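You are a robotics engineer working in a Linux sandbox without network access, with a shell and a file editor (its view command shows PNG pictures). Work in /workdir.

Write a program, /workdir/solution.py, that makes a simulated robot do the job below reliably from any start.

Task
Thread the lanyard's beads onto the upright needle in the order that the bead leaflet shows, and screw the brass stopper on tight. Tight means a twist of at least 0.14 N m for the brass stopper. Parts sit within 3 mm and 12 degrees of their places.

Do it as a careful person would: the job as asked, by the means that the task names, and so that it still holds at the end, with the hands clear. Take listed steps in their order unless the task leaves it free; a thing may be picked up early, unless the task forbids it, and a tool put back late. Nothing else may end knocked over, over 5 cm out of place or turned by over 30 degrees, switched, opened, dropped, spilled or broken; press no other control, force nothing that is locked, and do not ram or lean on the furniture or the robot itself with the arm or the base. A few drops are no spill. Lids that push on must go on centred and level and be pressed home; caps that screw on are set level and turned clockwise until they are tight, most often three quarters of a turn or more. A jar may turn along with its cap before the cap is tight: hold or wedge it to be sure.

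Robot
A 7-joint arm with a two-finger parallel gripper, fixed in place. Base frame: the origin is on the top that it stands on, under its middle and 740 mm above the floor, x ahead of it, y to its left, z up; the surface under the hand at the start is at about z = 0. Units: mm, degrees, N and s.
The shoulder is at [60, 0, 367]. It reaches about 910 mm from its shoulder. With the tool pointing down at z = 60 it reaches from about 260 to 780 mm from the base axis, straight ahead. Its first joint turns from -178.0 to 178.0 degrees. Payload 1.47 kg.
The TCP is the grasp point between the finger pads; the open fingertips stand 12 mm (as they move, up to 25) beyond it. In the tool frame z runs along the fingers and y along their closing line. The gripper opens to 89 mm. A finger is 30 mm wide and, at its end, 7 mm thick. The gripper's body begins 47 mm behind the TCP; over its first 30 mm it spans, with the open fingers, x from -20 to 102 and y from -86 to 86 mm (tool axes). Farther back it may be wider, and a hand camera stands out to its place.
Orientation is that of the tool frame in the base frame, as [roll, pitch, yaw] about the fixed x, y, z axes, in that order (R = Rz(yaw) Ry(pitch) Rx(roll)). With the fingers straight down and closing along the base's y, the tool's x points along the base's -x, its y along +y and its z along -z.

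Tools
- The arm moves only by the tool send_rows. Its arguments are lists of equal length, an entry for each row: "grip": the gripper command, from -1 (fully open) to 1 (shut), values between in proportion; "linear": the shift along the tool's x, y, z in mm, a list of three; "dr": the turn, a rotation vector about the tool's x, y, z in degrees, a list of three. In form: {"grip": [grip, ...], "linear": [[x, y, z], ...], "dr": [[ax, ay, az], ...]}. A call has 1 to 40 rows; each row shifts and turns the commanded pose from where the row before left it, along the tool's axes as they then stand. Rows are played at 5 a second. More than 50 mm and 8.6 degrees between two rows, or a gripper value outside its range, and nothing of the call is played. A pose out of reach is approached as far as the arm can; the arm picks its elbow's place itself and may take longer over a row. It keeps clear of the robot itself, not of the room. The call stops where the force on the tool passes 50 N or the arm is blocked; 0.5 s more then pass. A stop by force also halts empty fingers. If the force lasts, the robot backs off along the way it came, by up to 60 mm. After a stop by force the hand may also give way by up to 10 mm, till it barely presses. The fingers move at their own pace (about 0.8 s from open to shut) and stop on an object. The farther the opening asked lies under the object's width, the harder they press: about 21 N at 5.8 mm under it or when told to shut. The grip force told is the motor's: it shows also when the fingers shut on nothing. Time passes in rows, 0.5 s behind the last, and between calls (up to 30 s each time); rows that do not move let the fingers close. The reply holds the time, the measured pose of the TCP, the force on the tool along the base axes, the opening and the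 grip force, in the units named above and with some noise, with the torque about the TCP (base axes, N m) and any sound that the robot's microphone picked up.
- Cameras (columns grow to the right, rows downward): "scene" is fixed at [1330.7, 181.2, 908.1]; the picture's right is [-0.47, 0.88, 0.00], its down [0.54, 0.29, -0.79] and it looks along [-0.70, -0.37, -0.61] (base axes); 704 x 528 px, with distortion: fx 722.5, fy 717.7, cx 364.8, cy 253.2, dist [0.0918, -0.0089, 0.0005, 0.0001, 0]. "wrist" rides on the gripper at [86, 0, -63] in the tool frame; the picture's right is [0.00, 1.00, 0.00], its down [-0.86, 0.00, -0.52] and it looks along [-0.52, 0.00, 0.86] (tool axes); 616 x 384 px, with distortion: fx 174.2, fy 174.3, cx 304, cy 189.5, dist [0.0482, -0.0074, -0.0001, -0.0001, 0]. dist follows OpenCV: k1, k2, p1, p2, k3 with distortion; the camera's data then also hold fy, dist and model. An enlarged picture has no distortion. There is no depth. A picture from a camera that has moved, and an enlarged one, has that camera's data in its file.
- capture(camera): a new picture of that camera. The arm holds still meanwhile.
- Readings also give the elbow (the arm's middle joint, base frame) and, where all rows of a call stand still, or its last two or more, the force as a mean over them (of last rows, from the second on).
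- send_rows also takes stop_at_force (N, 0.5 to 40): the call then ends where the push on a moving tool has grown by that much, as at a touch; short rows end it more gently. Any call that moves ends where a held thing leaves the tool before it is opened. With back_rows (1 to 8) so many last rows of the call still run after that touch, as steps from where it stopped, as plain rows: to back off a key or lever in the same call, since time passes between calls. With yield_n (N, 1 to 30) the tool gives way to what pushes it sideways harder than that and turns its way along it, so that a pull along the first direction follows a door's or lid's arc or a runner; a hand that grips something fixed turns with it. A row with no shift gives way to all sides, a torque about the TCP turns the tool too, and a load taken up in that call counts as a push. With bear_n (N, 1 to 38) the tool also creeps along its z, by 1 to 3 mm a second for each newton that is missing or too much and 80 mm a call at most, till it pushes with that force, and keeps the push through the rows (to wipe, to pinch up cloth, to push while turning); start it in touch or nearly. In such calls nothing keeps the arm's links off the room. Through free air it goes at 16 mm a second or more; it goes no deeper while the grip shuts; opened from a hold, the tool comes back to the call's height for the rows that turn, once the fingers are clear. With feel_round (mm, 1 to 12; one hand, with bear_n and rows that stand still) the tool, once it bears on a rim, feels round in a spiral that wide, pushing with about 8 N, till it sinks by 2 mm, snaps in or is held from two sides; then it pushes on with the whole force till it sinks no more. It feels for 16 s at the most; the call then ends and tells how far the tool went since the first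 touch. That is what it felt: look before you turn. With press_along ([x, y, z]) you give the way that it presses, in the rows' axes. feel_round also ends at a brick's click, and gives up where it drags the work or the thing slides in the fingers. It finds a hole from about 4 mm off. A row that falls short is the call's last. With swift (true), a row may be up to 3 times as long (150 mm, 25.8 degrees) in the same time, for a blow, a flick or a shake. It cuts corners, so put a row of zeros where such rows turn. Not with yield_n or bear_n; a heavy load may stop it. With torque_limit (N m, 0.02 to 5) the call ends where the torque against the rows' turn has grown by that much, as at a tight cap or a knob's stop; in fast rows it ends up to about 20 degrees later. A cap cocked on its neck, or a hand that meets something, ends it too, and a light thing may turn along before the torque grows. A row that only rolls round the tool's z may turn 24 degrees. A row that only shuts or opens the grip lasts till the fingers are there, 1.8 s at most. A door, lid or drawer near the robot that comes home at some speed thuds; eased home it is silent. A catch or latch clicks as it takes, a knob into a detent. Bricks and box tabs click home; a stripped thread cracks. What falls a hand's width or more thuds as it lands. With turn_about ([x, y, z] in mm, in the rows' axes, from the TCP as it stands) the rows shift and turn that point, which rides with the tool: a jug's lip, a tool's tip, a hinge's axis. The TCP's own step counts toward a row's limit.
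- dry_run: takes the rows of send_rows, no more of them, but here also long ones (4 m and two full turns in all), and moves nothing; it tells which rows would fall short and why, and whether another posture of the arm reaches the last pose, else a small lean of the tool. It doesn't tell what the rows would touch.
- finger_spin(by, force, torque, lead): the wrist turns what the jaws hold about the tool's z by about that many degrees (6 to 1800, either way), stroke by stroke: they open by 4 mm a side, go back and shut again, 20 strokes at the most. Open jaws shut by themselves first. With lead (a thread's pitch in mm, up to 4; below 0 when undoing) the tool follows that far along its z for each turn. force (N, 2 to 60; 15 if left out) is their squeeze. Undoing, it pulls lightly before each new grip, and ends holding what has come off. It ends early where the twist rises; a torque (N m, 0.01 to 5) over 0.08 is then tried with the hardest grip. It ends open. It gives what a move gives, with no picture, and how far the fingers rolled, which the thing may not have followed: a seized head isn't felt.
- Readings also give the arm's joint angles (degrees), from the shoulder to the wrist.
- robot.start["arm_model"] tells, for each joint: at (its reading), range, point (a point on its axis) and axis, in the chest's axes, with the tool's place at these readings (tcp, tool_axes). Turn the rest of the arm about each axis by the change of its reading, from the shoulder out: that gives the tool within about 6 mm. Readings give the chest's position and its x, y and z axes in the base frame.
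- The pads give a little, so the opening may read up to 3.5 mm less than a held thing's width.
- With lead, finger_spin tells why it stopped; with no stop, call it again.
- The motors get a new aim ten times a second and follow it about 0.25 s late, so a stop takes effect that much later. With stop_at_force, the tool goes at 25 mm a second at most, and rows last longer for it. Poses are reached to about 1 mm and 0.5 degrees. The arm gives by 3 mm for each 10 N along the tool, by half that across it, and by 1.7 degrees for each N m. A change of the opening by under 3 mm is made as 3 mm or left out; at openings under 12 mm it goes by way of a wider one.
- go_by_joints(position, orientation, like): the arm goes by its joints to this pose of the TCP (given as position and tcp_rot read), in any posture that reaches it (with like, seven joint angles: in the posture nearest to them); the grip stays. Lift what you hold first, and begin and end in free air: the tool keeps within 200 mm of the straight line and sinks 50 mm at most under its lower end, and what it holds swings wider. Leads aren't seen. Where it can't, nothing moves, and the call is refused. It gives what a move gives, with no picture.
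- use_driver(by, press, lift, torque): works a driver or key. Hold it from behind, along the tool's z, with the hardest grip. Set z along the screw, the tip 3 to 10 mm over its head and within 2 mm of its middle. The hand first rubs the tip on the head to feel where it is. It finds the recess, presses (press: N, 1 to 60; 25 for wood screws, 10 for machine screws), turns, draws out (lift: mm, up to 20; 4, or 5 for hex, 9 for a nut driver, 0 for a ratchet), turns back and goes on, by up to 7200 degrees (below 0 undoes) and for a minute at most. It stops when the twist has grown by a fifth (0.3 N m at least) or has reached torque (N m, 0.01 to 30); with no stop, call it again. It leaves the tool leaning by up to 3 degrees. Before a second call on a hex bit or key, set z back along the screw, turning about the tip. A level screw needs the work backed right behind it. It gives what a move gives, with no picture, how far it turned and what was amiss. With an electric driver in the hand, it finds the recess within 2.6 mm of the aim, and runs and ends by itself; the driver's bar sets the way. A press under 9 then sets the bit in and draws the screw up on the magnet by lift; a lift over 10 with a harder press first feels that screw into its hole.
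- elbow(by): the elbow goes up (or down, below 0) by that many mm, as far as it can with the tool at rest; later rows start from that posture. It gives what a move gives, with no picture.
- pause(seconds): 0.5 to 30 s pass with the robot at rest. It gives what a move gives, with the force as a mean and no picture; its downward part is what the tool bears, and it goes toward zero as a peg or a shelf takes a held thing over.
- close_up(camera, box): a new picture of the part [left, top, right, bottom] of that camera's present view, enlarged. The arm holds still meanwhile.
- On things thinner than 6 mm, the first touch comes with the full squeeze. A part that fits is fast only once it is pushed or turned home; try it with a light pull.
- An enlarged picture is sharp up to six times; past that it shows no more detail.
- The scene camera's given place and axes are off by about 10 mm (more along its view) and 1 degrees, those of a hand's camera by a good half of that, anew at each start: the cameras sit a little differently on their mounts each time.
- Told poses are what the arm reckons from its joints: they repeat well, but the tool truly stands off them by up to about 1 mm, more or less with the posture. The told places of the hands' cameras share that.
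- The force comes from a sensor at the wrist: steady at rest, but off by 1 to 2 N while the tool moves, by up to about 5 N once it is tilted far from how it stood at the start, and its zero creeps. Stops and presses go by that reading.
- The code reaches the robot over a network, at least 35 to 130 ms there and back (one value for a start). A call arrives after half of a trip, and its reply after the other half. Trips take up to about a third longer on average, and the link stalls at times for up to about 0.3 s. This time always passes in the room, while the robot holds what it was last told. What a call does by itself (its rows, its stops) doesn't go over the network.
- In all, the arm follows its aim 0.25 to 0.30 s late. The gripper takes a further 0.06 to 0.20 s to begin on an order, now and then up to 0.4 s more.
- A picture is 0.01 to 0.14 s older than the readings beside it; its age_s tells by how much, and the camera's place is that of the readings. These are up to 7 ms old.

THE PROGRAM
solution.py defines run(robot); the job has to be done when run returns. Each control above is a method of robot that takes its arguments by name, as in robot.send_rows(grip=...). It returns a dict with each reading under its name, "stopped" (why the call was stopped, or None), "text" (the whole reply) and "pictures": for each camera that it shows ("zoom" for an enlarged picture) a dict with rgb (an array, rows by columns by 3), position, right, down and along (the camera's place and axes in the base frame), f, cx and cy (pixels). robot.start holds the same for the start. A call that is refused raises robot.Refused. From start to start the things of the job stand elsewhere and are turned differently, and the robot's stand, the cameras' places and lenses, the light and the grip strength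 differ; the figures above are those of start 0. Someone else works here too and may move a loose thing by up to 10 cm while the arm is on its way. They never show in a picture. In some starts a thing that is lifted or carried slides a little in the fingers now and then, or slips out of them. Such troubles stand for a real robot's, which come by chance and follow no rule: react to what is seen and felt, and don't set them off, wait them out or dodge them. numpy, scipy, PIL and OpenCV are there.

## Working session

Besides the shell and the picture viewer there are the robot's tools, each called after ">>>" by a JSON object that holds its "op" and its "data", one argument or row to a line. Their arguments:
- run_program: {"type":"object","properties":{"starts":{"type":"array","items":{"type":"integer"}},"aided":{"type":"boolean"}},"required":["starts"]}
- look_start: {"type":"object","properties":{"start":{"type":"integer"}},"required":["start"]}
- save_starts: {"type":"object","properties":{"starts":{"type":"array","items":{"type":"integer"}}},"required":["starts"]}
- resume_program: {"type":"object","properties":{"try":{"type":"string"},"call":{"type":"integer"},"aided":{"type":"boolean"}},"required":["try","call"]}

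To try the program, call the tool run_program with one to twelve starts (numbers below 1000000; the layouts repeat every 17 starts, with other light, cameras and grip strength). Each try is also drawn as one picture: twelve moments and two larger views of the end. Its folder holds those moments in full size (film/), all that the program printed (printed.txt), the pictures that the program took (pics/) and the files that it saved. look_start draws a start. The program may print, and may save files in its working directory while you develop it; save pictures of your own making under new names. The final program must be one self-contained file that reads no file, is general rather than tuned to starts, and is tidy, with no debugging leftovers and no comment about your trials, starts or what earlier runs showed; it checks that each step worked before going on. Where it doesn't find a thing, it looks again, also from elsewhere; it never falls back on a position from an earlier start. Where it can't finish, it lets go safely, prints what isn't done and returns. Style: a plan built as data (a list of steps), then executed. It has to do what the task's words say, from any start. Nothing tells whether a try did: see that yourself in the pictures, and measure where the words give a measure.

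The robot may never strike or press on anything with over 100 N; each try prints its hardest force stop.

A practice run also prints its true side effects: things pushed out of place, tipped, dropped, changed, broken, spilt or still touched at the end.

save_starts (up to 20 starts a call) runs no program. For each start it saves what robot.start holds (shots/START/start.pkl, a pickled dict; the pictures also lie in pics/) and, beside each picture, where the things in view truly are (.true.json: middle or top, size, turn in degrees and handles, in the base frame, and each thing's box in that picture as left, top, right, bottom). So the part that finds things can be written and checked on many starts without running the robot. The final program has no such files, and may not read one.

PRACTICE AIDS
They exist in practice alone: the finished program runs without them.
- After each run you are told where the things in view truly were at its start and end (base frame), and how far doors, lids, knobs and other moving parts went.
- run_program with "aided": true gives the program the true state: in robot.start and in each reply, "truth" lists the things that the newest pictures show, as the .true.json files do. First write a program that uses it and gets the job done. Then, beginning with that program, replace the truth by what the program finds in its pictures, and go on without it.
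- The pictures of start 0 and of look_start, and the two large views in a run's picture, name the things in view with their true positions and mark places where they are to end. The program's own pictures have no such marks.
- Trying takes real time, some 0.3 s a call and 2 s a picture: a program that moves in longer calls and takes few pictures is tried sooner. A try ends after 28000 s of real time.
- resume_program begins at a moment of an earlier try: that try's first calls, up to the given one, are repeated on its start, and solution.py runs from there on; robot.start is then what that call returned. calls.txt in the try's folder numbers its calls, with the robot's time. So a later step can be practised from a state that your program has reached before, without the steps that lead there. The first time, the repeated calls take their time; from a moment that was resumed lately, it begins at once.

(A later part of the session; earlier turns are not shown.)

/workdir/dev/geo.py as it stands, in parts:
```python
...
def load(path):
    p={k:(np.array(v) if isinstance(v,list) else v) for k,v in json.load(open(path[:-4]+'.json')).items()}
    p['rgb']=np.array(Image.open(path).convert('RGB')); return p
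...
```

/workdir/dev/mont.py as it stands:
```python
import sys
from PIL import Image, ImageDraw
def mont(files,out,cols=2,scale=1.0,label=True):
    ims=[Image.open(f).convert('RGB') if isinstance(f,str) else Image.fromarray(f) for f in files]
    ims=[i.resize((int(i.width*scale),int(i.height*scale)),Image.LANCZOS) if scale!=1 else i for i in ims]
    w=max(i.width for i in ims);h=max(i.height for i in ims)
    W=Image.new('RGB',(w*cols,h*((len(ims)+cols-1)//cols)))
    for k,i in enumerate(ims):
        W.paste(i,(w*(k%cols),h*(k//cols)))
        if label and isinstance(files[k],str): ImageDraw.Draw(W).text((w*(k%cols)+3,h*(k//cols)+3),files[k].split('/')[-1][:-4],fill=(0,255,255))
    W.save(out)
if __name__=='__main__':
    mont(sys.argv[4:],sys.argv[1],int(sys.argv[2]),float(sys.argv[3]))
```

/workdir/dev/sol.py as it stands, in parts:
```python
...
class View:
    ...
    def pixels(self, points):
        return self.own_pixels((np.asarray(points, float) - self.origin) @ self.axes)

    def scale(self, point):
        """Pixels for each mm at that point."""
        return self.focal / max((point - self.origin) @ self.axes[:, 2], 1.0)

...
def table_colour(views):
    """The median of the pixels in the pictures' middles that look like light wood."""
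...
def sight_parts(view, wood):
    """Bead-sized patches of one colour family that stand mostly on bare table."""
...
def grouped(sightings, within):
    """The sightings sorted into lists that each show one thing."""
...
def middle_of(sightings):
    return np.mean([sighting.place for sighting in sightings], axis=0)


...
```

>>> {"op": "run_program", "data": {
  "starts": [101,103,104,105,106,107,108,109,110,113,114,115],
  "aided": true
}}

```text
start 101: the program ran to its end; ended at 41 s after 39 calls; force stops 0; side effects: none; picture: runs/010_start101/film.png
truly, at the start (base frame, mm): disc bead middle [645.0, -324.0, 5.0], turned -105.0 degrees; round bead middle [478.0, -328.0, 9.0], turned -135.0 degrees; barrel bead middle [443.0, -391.0, 10.0], turned -138.0 degrees; hex bead middle [510.0, -216.0, 8.0], turned -134.0 degrees; round bead middle [526.0, -404.0, 9.0], turned -63.0 degrees; hex bead middle [70.0, -300.0, 8.0], turned -8.0 degrees; barrel bead middle [360.0, -209.0, 10.0], turned 160.0 degrees; round bead middle [251.0, -286.0, 9.0], turned -80.0 degrees; disc bead middle [548.0, -310.0, 5.0], turned 78.0 degrees; brass stopper middle [165.0, -205.0, 8.0], turned 158.0 degrees; blue cord plug middle [0.0, -401.0, 7.0], turned 180.0 degrees; blue strand middle [5.0, -275.0, 4.0]; orange cord plug middle [-57.0, -401.0, 7.0], turned 180.0 degrees
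truly, at the end (base frame, mm): disc bead middle [645.0, -324.0, 5.0], turned -105.0 degrees; round bead middle [478.0, -328.0, 9.0], turned -135.0 degrees; barrel bead middle [443.0, -391.0, 10.0], turned -138.0 degrees; hex bead middle [510.0, -216.0, 8.0], turned -134.0 degrees; round bead middle [526.0, -404.0, 9.0], turned -63.0 degrees; hex bead middle [70.0, -300.0, 8.0], turned -8.0 degrees; barrel bead middle [360.0, -209.0, 10.0], turned 160.0 degrees; round bead middle [251.0, -286.0, 9.0], turned -80.0 degrees; disc bead middle [548.0, -310.0, 5.0], turned 78.0 degrees; brass stopper middle [165.0, -205.0, 8.0], turned 158.0 degrees; bead leaflet middle [368.0, -543.0, 133.0], turned 179.0 degrees

start 103: the program ran to its end; ended at 42 s after 39 calls; force stops 0; side effects: none; picture: runs/010_start103/film.png
truly, at the start (base frame, mm): disc bead middle [253.0, -739.0, 5.0], turned -127.0 degrees; round bead middle [-16.0, -563.0, 9.0], turned 158.0 degrees; barrel bead middle [398.0, -513.0, 10.0], turned -60.0 degrees; hex bead middle [275.0, -627.0, 8.0], turned -23.0 degrees; round bead middle [151.0, -467.0, 9.0], turned -84.0 degrees; hex bead middle [97.0, -575.0, 8.0], turned -8.0 degrees; barrel bead middle [179.0, -684.0, 10.0], turned -75.0 degrees; round bead middle [172.0, -373.0, 9.0], turned 11.0 degrees; disc bead middle [201.0, -502.0, 5.0], turned 179.0 degrees; brass stopper middle [17.0, -439.0, 8.0], turned -157.0 degrees; blue cord plug middle [0.0, -212.0, 7.0], turned 135.0 degrees; blue strand middle [-85.0, -304.0, 4.0]
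truly, at the end (base frame, mm): disc bead middle [253.0, -739.0, 5.0], turned -127.0 degrees; round bead middle [-16.0, -563.0, 9.0], turned 158.0 degrees; barrel bead middle [398.0, -513.0, 10.0], turned -60.0 degrees; hex bead middle [275.0, -627.0, 8.0], turned -23.0 degrees; round bead middle [151.0, -467.0, 9.0], turned -84.0 degrees; hex bead middle [97.0, -575.0, 8.0], turned -8.0 degrees; barrel bead middle [179.0, -684.0, 10.0], turned -75.0 degrees; round bead middle [172.0, -373.0, 9.0], turned 11.0 degrees; disc bead middle [201.0, -502.0, 5.0], turned 179.0 degrees; brass stopper middle [17.0, -439.0, 8.0], turned -157.0 degrees; bead leaflet middle [31.0, -803.0, 133.0], turned 136.0 degrees

start 104: the program ran to its end; ended at 42 s after 39 calls; force stops 0; side effects: none; picture: runs/010_start104/film.png
truly, at the start (base frame, mm): disc bead middle [647.0, -221.0, 5.0], turned 15.0 degrees; round bead middle [362.0, -334.0, 9.0], turned 30.0 degrees; barrel bead middle [725.0, -187.0, 10.0], turned 27.0 degrees; hex bead middle [408.0, -339.0, 8.0], turned 102.0 degrees; round bead middle [514.0, -225.0, 9.0], turned 155.0 degrees; hex bead middle [650.0, -167.0, 8.0], turned 152.0 degrees; barrel bead middle [491.0, -409.0, 10.0], turned -81.0 degrees; round bead middle [732.0, -313.0, 9.0], turned -29.0 degrees; disc bead middle [542.0, -281.0, 5.0], turned 29.0 degrees; brass stopper middle [676.0, -424.0, 8.0], turned 74.0 degrees; blue cord plug middle [250.0, -199.0, 7.0], turned -180.0 degrees
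truly, at the end (base frame, mm): disc bead middle [647.0, -221.0, 5.0], turned 15.0 degrees; round bead middle [362.0, -334.0, 9.0], turned 30.0 degrees; barrel bead middle [725.0, -187.0, 10.0], turned 27.0 degrees; hex bead middle [408.0, -339.0, 8.0], turned 102.0 degrees; round bead middle [514.0, -225.0, 9.0], turned 155.0 degrees; hex bead middle [650.0, -167.0, 8.0], turned 152.0 degrees; barrel bead middle [491.0, -409.0, 10.0], turned -81.0 degrees; round bead middle [732.0, -313.0, 9.0], turned -29.0 degrees; disc bead middle [542.0, -281.0, 5.0], turned 29.0 degrees; brass stopper middle [676.0, -424.0, 8.0], turned 74.0 degrees; bead leaflet middle [588.0, -597.0, 133.0], turned 179.0 degrees

start 105: the program ran to its end; ended at 43 s after 39 calls; force stops 0; side effects: none; picture: runs/010_start105/film.png
truly, at the start (base frame, mm): disc bead middle [660.0, -429.0, 5.0], turned -107.0 degrees; round bead middle [359.0, -195.0, 9.0], turned -29.0 degrees; barrel bead middle [571.0, -202.0, 10.0], turned -118.0 degrees; hex bead middle [764.0, -307.0, 8.0], turned -143.0 degrees; round bead middle [426.0, -421.0, 9.0], turned 52.0 degrees; hex bead middle [549.0, -370.0, 8.0], turned 94.0 degrees; barrel bead middle [500.0, -226.0, 10.0], turned 89.0 degrees; round bead middle [536.0, -460.0, 9.0], turned -57.0 degrees; disc bead middle [666.0, -118.0, 5.0], turned -34.0 degrees; brass stopper middle [811.0, -356.0, 8.0], turned 9.0 degrees; blue cord plug middle [200.0, -451.0, 7.0], turned 180.0 degrees; blue strand middle [205.0, -325.0, 4.0]; orange cord plug middle [143.0, -451.0, 7.0], turned 180.0 degrees; orange strand middle [148.0, -325.0, 4.0]; blue cord plug middle [200.0, -199.0, 7.0], turned -180.0 degrees; orange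 cord plug middle [143.0, -199.0, 7.0], turned -180.0 degrees
truly, at the end (base frame, mm): disc bead middle [660.0, -429.0, 5.0], turned -107.0 degrees; round bead middle [359.0, -195.0, 9.0], turned -29.0 degrees; barrel bead middle [571.0, -202.0, 10.0], turned -118.0 degrees; hex bead middle [764.0, -307.0, 8.0], turned -143.0 degrees; round bead middle [426.0, -421.0, 9.0], turned 52.0 degrees; hex bead middle [549.0, -370.0, 8.0], turned 94.0 degrees; barrel bead middle [500.0, -226.0, 10.0], turned 89.0 degrees; round bead middle [536.0, -460.0, 9.0], turned -57.0 degrees; disc bead middle [666.0, -118.0, 5.0], turned -34.0 degrees; brass stopper middle [811.0, -356.0, 8.0], turned 9.0 degrees; bead leaflet middle [572.0, -593.0, 133.0], turned -178.0 degrees

start 106: the program ran to its end; ended at 44 s after 39 calls; force stops 0; side effects: none; picture: runs/010_start106/film.png
truly, at the start (base frame, mm): disc bead middle [393.0, -736.0, 5.0], turned 94.0 degrees; round bead middle [141.0, -478.0, 9.0], turned 125.0 degrees; barrel bead middle [240.0, -515.0, 10.0], turned 100.0 degrees; hex bead middle [354.0, -496.0, 8.0], turned 92.0 degrees; round bead middle [197.0, -682.0, 9.0], turned -12.0 degrees; hex bead middle [84.0, -538.0, 8.0], turned 48.0 degrees; barrel bead middle [103.0, -604.0, 10.0], turned -39.0 degrees; round bead middle [205.0, -606.0, 9.0], turned 171.0 degrees; disc bead middle [276.0, -742.0, 5.0], turned 113.0 degrees; brass stopper middle [127.0, -365.0, 8.0], turned -43.0 degrees; blue cord plug middle [106.0, -247.0, 7.0], turned 135.0 degrees; orange cord plug middle [66.0, -207.0, 7.0], turned 135.0 degrees; blue strand middle [21.0, -340.0, 4.0]; orange strand middle [-19.0, -299.0, 4.0]; blue cord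 plug middle [-71.0, -425.0, 7.0], turned 135.0 degrees
truly, at the end (base frame, mm): disc bead middle [393.0, -736.0, 5.0], turned 94.0 degrees; round bead middle [141.0, -478.0, 9.0], turned 125.0 degrees; barrel bead middle [240.0, -515.0, 10.0], turned 100.0 degrees; hex bead middle [354.0, -496.0, 8.0], turned 92.0 degrees; round bead middle [197.0, -682.0, 9.0], turned -12.0 degrees; hex bead middle [84.0, -538.0, 8.0], turned 48.0 degrees; barrel bead middle [103.0, -604.0, 10.0], turned -39.0 degrees; round bead middle [205.0, -606.0, 9.0], turned 171.0 degrees; disc bead middle [276.0, -742.0, 5.0], turned 113.0 degrees; brass stopper middle [127.0, -365.0, 8.0], turned -43.0 degrees; bead leaflet middle [66.0, -756.0, 133.0], turned 138.0 degrees

start 107: the program ran to its end; ended at 41 s after 39 calls; force stops 0; side effects: none; picture: runs/010_start107/film.png
truly, at the start (base frame, mm): disc bead middle [670.0, -247.0, 5.0], turned -31.0 degrees; round bead middle [509.0, -369.0, 9.0], turned 73.0 degrees; barrel bead middle [669.0, -201.0, 10.0], turned -36.0 degrees; hex bead middle [433.0, -210.0, 8.0], turned -75.0 degrees; round bead middle [585.0, -381.0, 9.0], turned 113.0 degrees; hex bead middle [562.0, -236.0, 8.0], turned -47.0 degrees; barrel bead middle [779.0, -92.0, 10.0], turned -113.0 degrees; round bead middle [722.0, -233.0, 9.0], turned -48.0 degrees; disc bead middle [738.0, -289.0, 5.0], turned -55.0 degrees; brass stopper middle [455.0, -293.0, 8.0], turned 132.0 degrees
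truly, at the end (base frame, mm): disc bead middle [670.0, -247.0, 5.0], turned -31.0 degrees; round bead middle [509.0, -369.0, 9.0], turned 73.0 degrees; barrel bead middle [669.0, -201.0, 10.0], turned -36.0 degrees; hex bead middle [433.0, -210.0, 8.0], turned -75.0 degrees; round bead middle [585.0, -381.0, 9.0], turned 113.0 degrees; hex bead middle [562.0, -236.0, 8.0], turned -47.0 degrees; barrel bead middle [779.0, -92.0, 10.0], turned -113.0 degrees; round bead middle [722.0, -233.0, 9.0], turned -48.0 degrees; disc bead middle [738.0, -289.0, 5.0], turned -55.0 degrees; brass stopper middle [455.0, -293.0, 8.0], turned 132.0 degrees; bead leaflet middle [624.0, -581.0, 133.0], turned -177.0 degrees

start 108: the program ran to its end; ended at 42 s after 39 calls; force stops 0; side effects: none; picture: runs/010_start108/film.png
truly, at the start (base frame, mm): disc bead middle [586.0, -349.0, 5.0], turned -74.0 degrees; round bead middle [630.0, -274.0, 9.0], turned 177.0 degrees; barrel bead middle [401.0, -278.0, 10.0], turned -123.0 degrees; hex bead middle [687.0, -274.0, 8.0], turned 50.0 degrees; round bead middle [755.0, -180.0, 9.0], turned 164.0 degrees; hex bead middle [583.0, -133.0, 8.0], turned 58.0 degrees; barrel bead middle [664.0, -78.0, 10.0], turned -159.0 degrees; round bead middle [667.0, -14.0, 9.0], turned 42.0 degrees; disc bead middle [733.0, -348.0, 5.0], turned 61.0 degrees; brass stopper middle [665.0, -180.0, 8.0], turned 23.0 degrees
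truly, at the end (base frame, mm): disc bead middle [586.0, -349.0, 5.0], turned -74.0 degrees; round bead middle [630.0, -274.0, 9.0], turned 177.0 degrees; barrel bead middle [401.0, -278.0, 10.0], turned -123.0 degrees; hex bead middle [687.0, -274.0, 8.0], turned 50.0 degrees; round bead middle [755.0, -180.0, 9.0], turned 164.0 degrees; hex bead middle [583.0, -133.0, 8.0], turned 58.0 degrees; barrel bead middle [664.0, -78.0, 10.0], turned -159.0 degrees; round bead middle [667.0, -14.0, 9.0], turned 42.0 degrees; disc bead middle [733.0, -348.0, 5.0], turned 61.0 degrees; brass stopper middle [665.0, -180.0, 8.0], turned 23.0 degrees; bead leaflet middle [604.0, -491.0, 133.0], turned 178.0 degrees

start 109: the program ran to its end; ended at 44 s after 39 calls; force stops 0; side effects: none; picture: runs/010_start109/film.png
truly, at the start (base frame, mm): disc bead middle [339.0, 633.0, 5.0], turned 158.0 degrees; round bead middle [341.0, 323.0, 9.0], turned 142.0 degrees; barrel bead middle [282.0, 363.0, 10.0], turned 118.0 degrees; hex bead middle [234.0, 389.0, 8.0], turned 58.0 degrees; round bead middle [391.0, 358.0, 9.0], turned -156.0 degrees; hex bead middle [324.0, 419.0, 8.0], turned -127.0 degrees; barrel bead middle [156.0, 555.0, 10.0], turned 161.0 degrees; round bead middle [289.0, 597.0, 9.0], turned -66.0 degrees; disc bead middle [163.0, 500.0, 5.0], turned 106.0 degrees; brass stopper middle [253.0, 211.0, 8.0], turned -3.0 degrees; bead leaflet middle [540.0, 467.0, 133.0], turned -87.0 degrees; blue cord plug middle [401.0, 100.0, 7.0], turned -90.0 degrees; blue strand middle [275.0, 105.0, 4.0]
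truly, at the end (base frame, mm): disc bead middle [339.0, 633.0, 5.0], turned 158.0 degrees; round bead middle [341.0, 323.0, 9.0], turned 142.0 degrees; barrel bead middle [282.0, 363.0, 10.0], turned 118.0 degrees; hex bead middle [234.0, 389.0, 8.0], turned 58.0 degrees; round bead middle [391.0, 358.0, 9.0], turned -156.0 degrees; hex bead middle [324.0, 419.0, 8.0], turned -127.0 degrees; barrel bead middle [156.0, 555.0, 10.0], turned 161.0 degrees; round bead middle [289.0, 597.0, 9.0], turned -66.0 degrees; disc bead middle [163.0, 500.0, 5.0], turned 106.0 degrees; brass stopper middle [253.0, 211.0, 8.0], turned -3.0 degrees; bead leaflet middle [540.0, 467.0, 133.0], turned -87.0 degrees

start 110: the program ran to its end; ended at 44 s after 39 calls; force stops 0; side effects: none; picture: runs/010_start110/film.png
truly, at the start (base frame, mm): disc bead middle [390.0, -127.0, 5.0], turned -43.0 degrees; round bead middle [422.0, -71.0, 9.0], turned -137.0 degrees; barrel bead middle [768.0, -228.0, 10.0], turned 70.0 degrees; hex bead middle [689.0, -22.0, 8.0], turned 157.0 degrees; round bead middle [592.0, -304.0, 9.0], turned -93.0 degrees; hex bead middle [634.0, -110.0, 8.0], turned -134.0 degrees; barrel bead middle [333.0, -281.0, 10.0], turned 73.0 degrees; round bead middle [518.0, -320.0, 9.0], turned -138.0 degrees; disc bead middle [434.0, -222.0, 5.0], turned 122.0 degrees; brass stopper middle [605.0, -183.0, 8.0], turned -108.0 degrees
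truly, at the end (base frame, mm): disc bead middle [390.0, -127.0, 5.0], turned -43.0 degrees; round bead middle [422.0, -71.0, 9.0], turned -137.0 degrees; barrel bead middle [768.0, -228.0, 10.0], turned 70.0 degrees; hex bead middle [689.0, -22.0, 8.0], turned 157.0 degrees; round bead middle [592.0, -304.0, 9.0], turned -93.0 degrees; hex bead middle [634.0, -110.0, 8.0], turned -134.0 degrees; barrel bead middle [333.0, -281.0, 10.0], turned 73.0 degrees; round bead middle [518.0, -320.0, 9.0], turned -138.0 degrees; disc bead middle [434.0, -222.0, 5.0], turned 122.0 degrees; brass stopper middle [605.0, -183.0, 8.0], turned -108.0 degrees; bead leaflet middle [546.0, -468.0, 133.0], turned -179.0 degrees

start 113: the program ran to its end; ended at 42 s after 39 calls; force stops 0; side effects: none; picture: runs/010_start113/film.png
truly, at the start (base frame, mm): disc bead middle [366.0, 266.0, 5.0], turned -113.0 degrees; round bead middle [343.0, 160.0, 9.0], turned 130.0 degrees; barrel bead middle [669.0, 134.0, 10.0], turned -151.0 degrees; hex bead middle [297.0, 146.0, 8.0], turned -33.0 degrees; round bead middle [676.0, 241.0, 9.0], turned 137.0 degrees; hex bead middle [257.0, 102.0, 8.0], turned -153.0 degrees; barrel bead middle [484.0, 423.0, 10.0], turned 20.0 degrees; round bead middle [389.0, 138.0, 9.0], turned 115.0 degrees; disc bead middle [466.0, 232.0, 5.0], turned -77.0 degrees; brass stopper middle [479.0, 4.0, 8.0], turned 119.0 degrees; bead leaflet middle [663.0, -71.0, 133.0], turned -135.0 degrees; blue strand middle [269.0, -120.0, 4.0]; blue cord plug middle [354.0, -213.0, 7.0], turned -135.0 degrees
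truly, at the end (base frame, mm): disc bead middle [366.0, 266.0, 5.0], turned -113.0 degrees; round bead middle [343.0, 160.0, 9.0], turned 130.0 degrees; barrel bead middle [669.0, 134.0, 10.0], turned -151.0 degrees; hex bead middle [297.0, 146.0, 8.0], turned -33.0 degrees; round bead middle [676.0, 241.0, 9.0], turned 137.0 degrees; hex bead middle [257.0, 102.0, 8.0], turned -153.0 degrees; barrel bead middle [484.0, 423.0, 10.0], turned 20.0 degrees; round bead middle [389.0, 138.0, 9.0], turned 115.0 degrees; disc bead middle [466.0, 232.0, 5.0], turned -77.0 degrees; brass stopper middle [479.0, 4.0, 8.0], turned 119.0 degrees; bead leaflet middle [663.0, -71.0, 133.0], turned -135.0 degrees

start 114: the program ran to its end; ended at 42 s after 39 calls; force stops 0; side effects: none; picture: runs/010_start114/film.png
truly, at the start (base frame, mm): disc bead middle [300.0, -273.0, 5.0], turned -81.0 degrees; round bead middle [405.0, -167.0, 9.0], turned -125.0 degrees; barrel bead middle [492.0, -236.0, 10.0], turned -60.0 degrees; hex bead middle [580.0, -450.0, 8.0], turned 141.0 degrees; round bead middle [674.0, -346.0, 9.0], turned 141.0 degrees; hex bead middle [450.0, -372.0, 8.0], turned 92.0 degrees; barrel bead middle [372.0, -280.0, 10.0], turned -141.0 degrees; round bead middle [241.0, -358.0, 9.0], turned -64.0 degrees; disc bead middle [558.0, -314.0, 5.0], turned -167.0 degrees; brass stopper middle [168.0, -261.0, 8.0], turned -53.0 degrees
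truly, at the end (base frame, mm): disc bead middle [300.0, -273.0, 5.0], turned -81.0 degrees; round bead middle [405.0, -167.0, 9.0], turned -125.0 degrees; barrel bead middle [492.0, -236.0, 10.0], turned -60.0 degrees; hex bead middle [580.0, -450.0, 8.0], turned 141.0 degrees; round bead middle [674.0, -346.0, 9.0], turned 141.0 degrees; hex bead middle [450.0, -372.0, 8.0], turned 92.0 degrees; barrel bead middle [372.0, -280.0, 10.0], turned -141.0 degrees; round bead middle [241.0, -358.0, 9.0], turned -64.0 degrees; disc bead middle [558.0, -314.0, 5.0], turned -167.0 degrees; brass stopper middle [168.0, -261.0, 8.0], turned -53.0 degrees; bead leaflet middle [324.0, -552.0, 133.0], turned 171.0 degrees

start 115: the program ran to its end; ended at 41 s after 39 calls; force stops 0; side effects: none; picture: runs/010_start115/film.png
truly, at the start (base frame, mm): disc bead middle [97.0, 332.0, 5.0], turned -112.0 degrees; round bead middle [404.0, 206.0, 9.0], turned 171.0 degrees; barrel bead middle [323.0, 317.0, 10.0], turned -99.0 degrees; hex bead middle [268.0, 386.0, 8.0], turned 87.0 degrees; round bead middle [377.0, 673.0, 9.0], turned 146.0 degrees; hex bead middle [223.0, 344.0, 8.0], turned -21.0 degrees; barrel bead middle [330.0, 662.0, 10.0], turned 119.0 degrees; round bead middle [411.0, 305.0, 9.0], turned 118.0 degrees; disc bead middle [322.0, 599.0, 5.0], turned -22.0 degrees; brass stopper middle [367.0, 438.0, 8.0], turned -31.0 degrees
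truly, at the end (base frame, mm): disc bead middle [97.0, 332.0, 5.0], turned -112.0 degrees; round bead middle [404.0, 206.0, 9.0], turned 171.0 degrees; barrel bead middle [323.0, 317.0, 10.0], turned -99.0 degrees; hex bead middle [268.0, 386.0, 8.0], turned 87.0 degrees; round bead middle [377.0, 673.0, 9.0], turned 146.0 degrees; hex bead middle [223.0, 344.0, 8.0], turned -21.0 degrees; barrel bead middle [330.0, 662.0, 10.0], turned 119.0 degrees; round bead middle [411.0, 305.0, 9.0], turned 118.0 degrees; disc bead middle [322.0, 599.0, 5.0], turned -22.0 degrees; brass stopper middle [367.0, 438.0, 8.0], turned -31.0 degrees; bead leaflet middle [589.0, 408.0, 133.0], turned -92.0 degrees
```

```bash
cd /workdir; cat > dev/data.py <<'E'
import sys,glob,time; sys.path.insert(0,'/workdir/dev')
from geo import *
from sol import *
from mont import mont
def runs(pat='010_*'):
    for d in sorted(glob.glob('/workdir/runs/'+pat)):
        o=pickle.load(open(d+'/out.pkl','rb'))
        for k in ('wholes','views','needle','leaflet'):
            for v in o.get(k,[]): v.rgb=v.rgb.astype(np.float32)
        for p,v in o.get('zooms',[]): v.rgb=v.rgb.astype(np.float32)
        o['name']=d.split('start')[-1]; o['dir']=d
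        T=o['truth']; o['T']=T['things'] if isinstance(T,dict) else T
        o['parts']=[t for t in o['T'] if t['name'] in ('disc bead','round bead','barrel bead','hex bead','brass stopper')]
        o['wood']=table_colour(o['views'])
        yield o
def crop(v,p,half,size=128):
    u=v.pixels(p); s=half*v.scale(p)
    M=np.array([[2*s/size,0,u[0]-s],[0,2*s/size,u[1]-s]])
    return cv2.warpAffine(v.rgb,M,(size,size),flags=cv2.INTER_CUBIC|cv2.WARP_INVERSE_MAP).clip(0,255).astype(np.uint8)
E
cat > /tmp/a.py <<'E'
import sys; sys.path.insert(0,'/workdir/dev')
from data import *
ims=[]
for o in runs():
    views=o['views']; wood=o['wood']
    G=grouped([s for v in views for s in sight_parts(v,wood)],14)
    P=np.array([t['centre'] for t in o['parts']])
    got={}; false=[]
    for g in G:
        m=middle_of(g); d=np.hypot(*(P[:,:2]-m[:2]).T); k=d.argmin()
        if d[k]<8: got.setdefault(k,[]).append((g[0].family[:3],len(g),round(d[k],1)))
        else: false.append((g[0].family,len(g),m[:2].round().tolist()))
    print(o['name'],views[0].mount,wood,o['board'].foot[:2].round(),o['board'].back,'missing',[k for k in range(10) if k not in got],'few',[(k,[a[:2] for a in v]) for k,v in got.items() if len(v)>1 or v[0][1]<2],'maxerr',max(v[0][2] for v in got.values()),'false',false)
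    Z={tuple(p):v for p,v in o['zooms']}
    for t in o['parts']:
        v=Z.get(tuple(t['centre'])); ims.append(crop(v,np.array(t['centre']),19,112) if v else np.zeros((112,112,3),np.uint8))
mont(ims,'/workdir/view/m.png',10)
E
python3 /tmp/a.py; grep -h -E "unseen|stopped|^leaflet \(|^leaflet None" runs/010_*/log.txt | cut -c1-170 | grep -v "unseen \[\]"
```

```text
101 [ 3.32 -1.52  5.67 -0.89 -0.01 -0.03] [126. 107.  86.] [ 368. -447.] 270.0 missing [] few [(np.int64(5), [('gre', 1)]), (np.int64(2), [('blu', 5), ('bla', 3)]), (np.int64(0), [('bla', 1)])] maxerr 5.3 false [('black', 1, [319.0, -273.0]), ('black', 3, [409.0, -274.0]), ('yellowish', 1, [229.0, -478.0]), ('yellowish', 1, [251.0, -482.0])]
103 [ 3.87 -1.83 -2.69  0.33  0.49 -0.24] [197. 156. 108.] [ 104. -734.] 226.0 missing [] few [] maxerr 5.7 false [('black', 2, [142.0, -526.0]), ('yellowish', 1, [-17.0, -665.0]), ('yellowish', 1, [-1.0, -682.0])]
104 [-5.65  0.75  4.13 -0.53 -0.1   0.39] [136. 112.  87.] [ 588. -499.] 269.0 missing [] few [] maxerr 2.9 false [('black', 2, [570.0, -321.0]), ('black', 3, [658.0, -322.0]), ('yellowish', 1, [448.0, -534.0])]
105 [-3.91  0.92  2.29 -0.39 -0.08 -0.06] [157. 132.  99.] [ 572. -497.] 271.0 missing [] few [(np.int64(7), [('blu', 5), ('bla', 2)])] maxerr 3.3 false [('black', 2, [609.0, -324.0]), ('yellowish', 1, [430.0, -535.0])]
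106 [ 2.13  0.11 -3.2  -0.26  0.19 -0.62] [167. 138. 107.] [ 130. -685.] 227.0 missing [] few [(np.int64(7), [('blu', 6), ('bla', 1)])] maxerr 3.4 false [('black', 2, [310.0, -622.0]), ('black', 2, [247.0, -560.0]), ('yellowish', 1, [1.0, -615.0])]
107 [-0.98 -4.09 -7.81 -0.26 -0.24 -0.  ] [138. 120.  94.] [ 621. -485.] 273.0 missing [] few [(np.int64(2), [('blu', 5), ('bla', 2)]), (np.int64(7), [('blu', 4), ('bla', 1)])] maxerr 3.6 false [('black', 2, [570.0, -321.0]), ('yellowish', 1, [482.0, -529.0]), ('yellowish', 1, [500.0, -525.0]), ('black', 1, [660.0, -326.0])]
108 [ 4.79  2.32 -0.67 -0.3   0.02 -0.14] [169. 143. 103.] [ 606. -395.] 268.0 missing [] few [] maxerr 2.0 false [('black', 1, [571.0, -224.0]), ('yellowish', 1, [463.0, -428.0])]
109 [-0.33  2.64  0.28 -0.02  0.47  0.25] [129. 104.  76.] [445. 462.] 3.0 missing [] few [(np.int64(2), [('blu', 5), ('bla', 1)])] maxerr 4.4 false [('black', 1, [272.0, 420.0]), ('yellowish', 1, [489.0, 322.0]), ('black', 1, [277.0, 510.0])]
110 [ 0.74  0.09  0.72 -0.01  0.22 -0.02] [168. 144. 108.] [ 544. -370.] 270.0 missing [] few [] maxerr 4.3 false [('black', 2, [522.0, -222.0]), ('yellowish', 1, [399.0, -403.0])]
113 [ 2.7  -2.05 -0.55  0.02  0.   -0.09] [144. 119.  86.] [587.  -3.] 315.0 missing [0, 6] few [(np.int64(2), [('blu', 5), ('bla', 2)])] maxerr 7.4 false [('black', 2, [490.0, 105.0]), ('black', 2, [551.0, 167.0]), ('black', 4, [372.0, 261.0]), ('reddish', 2, [486.0, 415.0]), ('yellowish', 1, [512.0, -123.0])]
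114 [ 7.09 -3.22 -1.77  0.15  0.43 -0.04] [137. 110.  75.] [ 334. -456.] 261.0 missing [] few [] maxerr 2.9 false [('black', 1, [368.0, -323.0]), ('black', 2, [459.0, -321.0])]
115 [ 3.55  1.35  1.05 -0.37 -0.53 -0.18] [170. 139. 100.] [495. 412.] 358.0 missing [] few [(np.int64(4), [('red', 1)]), (np.int64(0), [('bla', 1)])] maxerr 2.8 false [('yellowish', 1, [522.0, 266.0]), ('yellowish', 1, [522.0, 287.0]), ('black', 2, [326.0, 460.0])]
leaflet (np.float64(1.286505609460161), Pose(position=array([ 367.8, -326.7,  370. ]), yaw=np.float64(-91.7048545201533), lean=30), -45, 30, -120, 0)
leaflet (np.float64(1.177290308494224), Pose(position=array([ 166.1, -668.8,  370. ]), yaw=np.float64(-125.98175781264902), lean=30), -45, 30, -90, 0)
leaflet (np.float64(1.18078204223575), Pose(position=array([ 589.1, -409.3,  370. ]), yaw=np.float64(-82.72097372735591), lean=30), -45, 30, -90, 0)
leaflet (np.float64(1.1827726976635353), Pose(position=array([ 570. , -407.2,  370. ]), yaw=np.float64(-83.60423497976504), lean=30), -45, 30, -90, 0)
leaflet (np.float64(1.1713365198808061), Pose(position=array([ 191.7, -618.9,  370. ]), yaw=np.float64(-122.98812253892919), lean=30), -45, 30, -90, 0)
leaflet (np.float64(1.2327397422005175), Pose(position=array([ 614.2, -365.1,  370. ]), yaw=np.float64(-78.37589885396146), lean=30), -45, 30, -120, 0)
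leaflet (np.float64(1.0799198700999875), Pose(position=array([ 608.5, -335.2,  370. ]), yaw=np.float64(-76.43306867443533), lean=30), -45, 30, -60, 0)
leaflet (np.float64(1.1890318036499885), Pose(position=array([354.9, 457.2, 370. ]), yaw=np.float64(12.175578900857744), lean=30), -45, 30, -90, 0)
leaflet (np.float64(1.1756992776989608), Pose(position=array([ 544.5, -280. ,  370. ]), yaw=np.float64(-75.02565998307631), lean=30), -45, 30, -90, 0)
leaflet (np.float64(1.1824888211766449), Pose(position=array([523.6,  61. , 370. ]), yaw=np.float64(-37.508927099780955), lean=30), -45, 30, -90, 0)
leaflet (np.float64(1.2630985293853183), Pose(position=array([ 352.5, -337.7,  370. ]), yaw=np.float64(-94.1006644044844), lean=30), -45, 30, -120, 0)
leaflet (np.float64(1.2008216265550307), Pose(position=array([404.8, 414.9, 370. ]), yaw=np.float64(5.273446647236916), lean=30), -45, 30, -90, 0)
```

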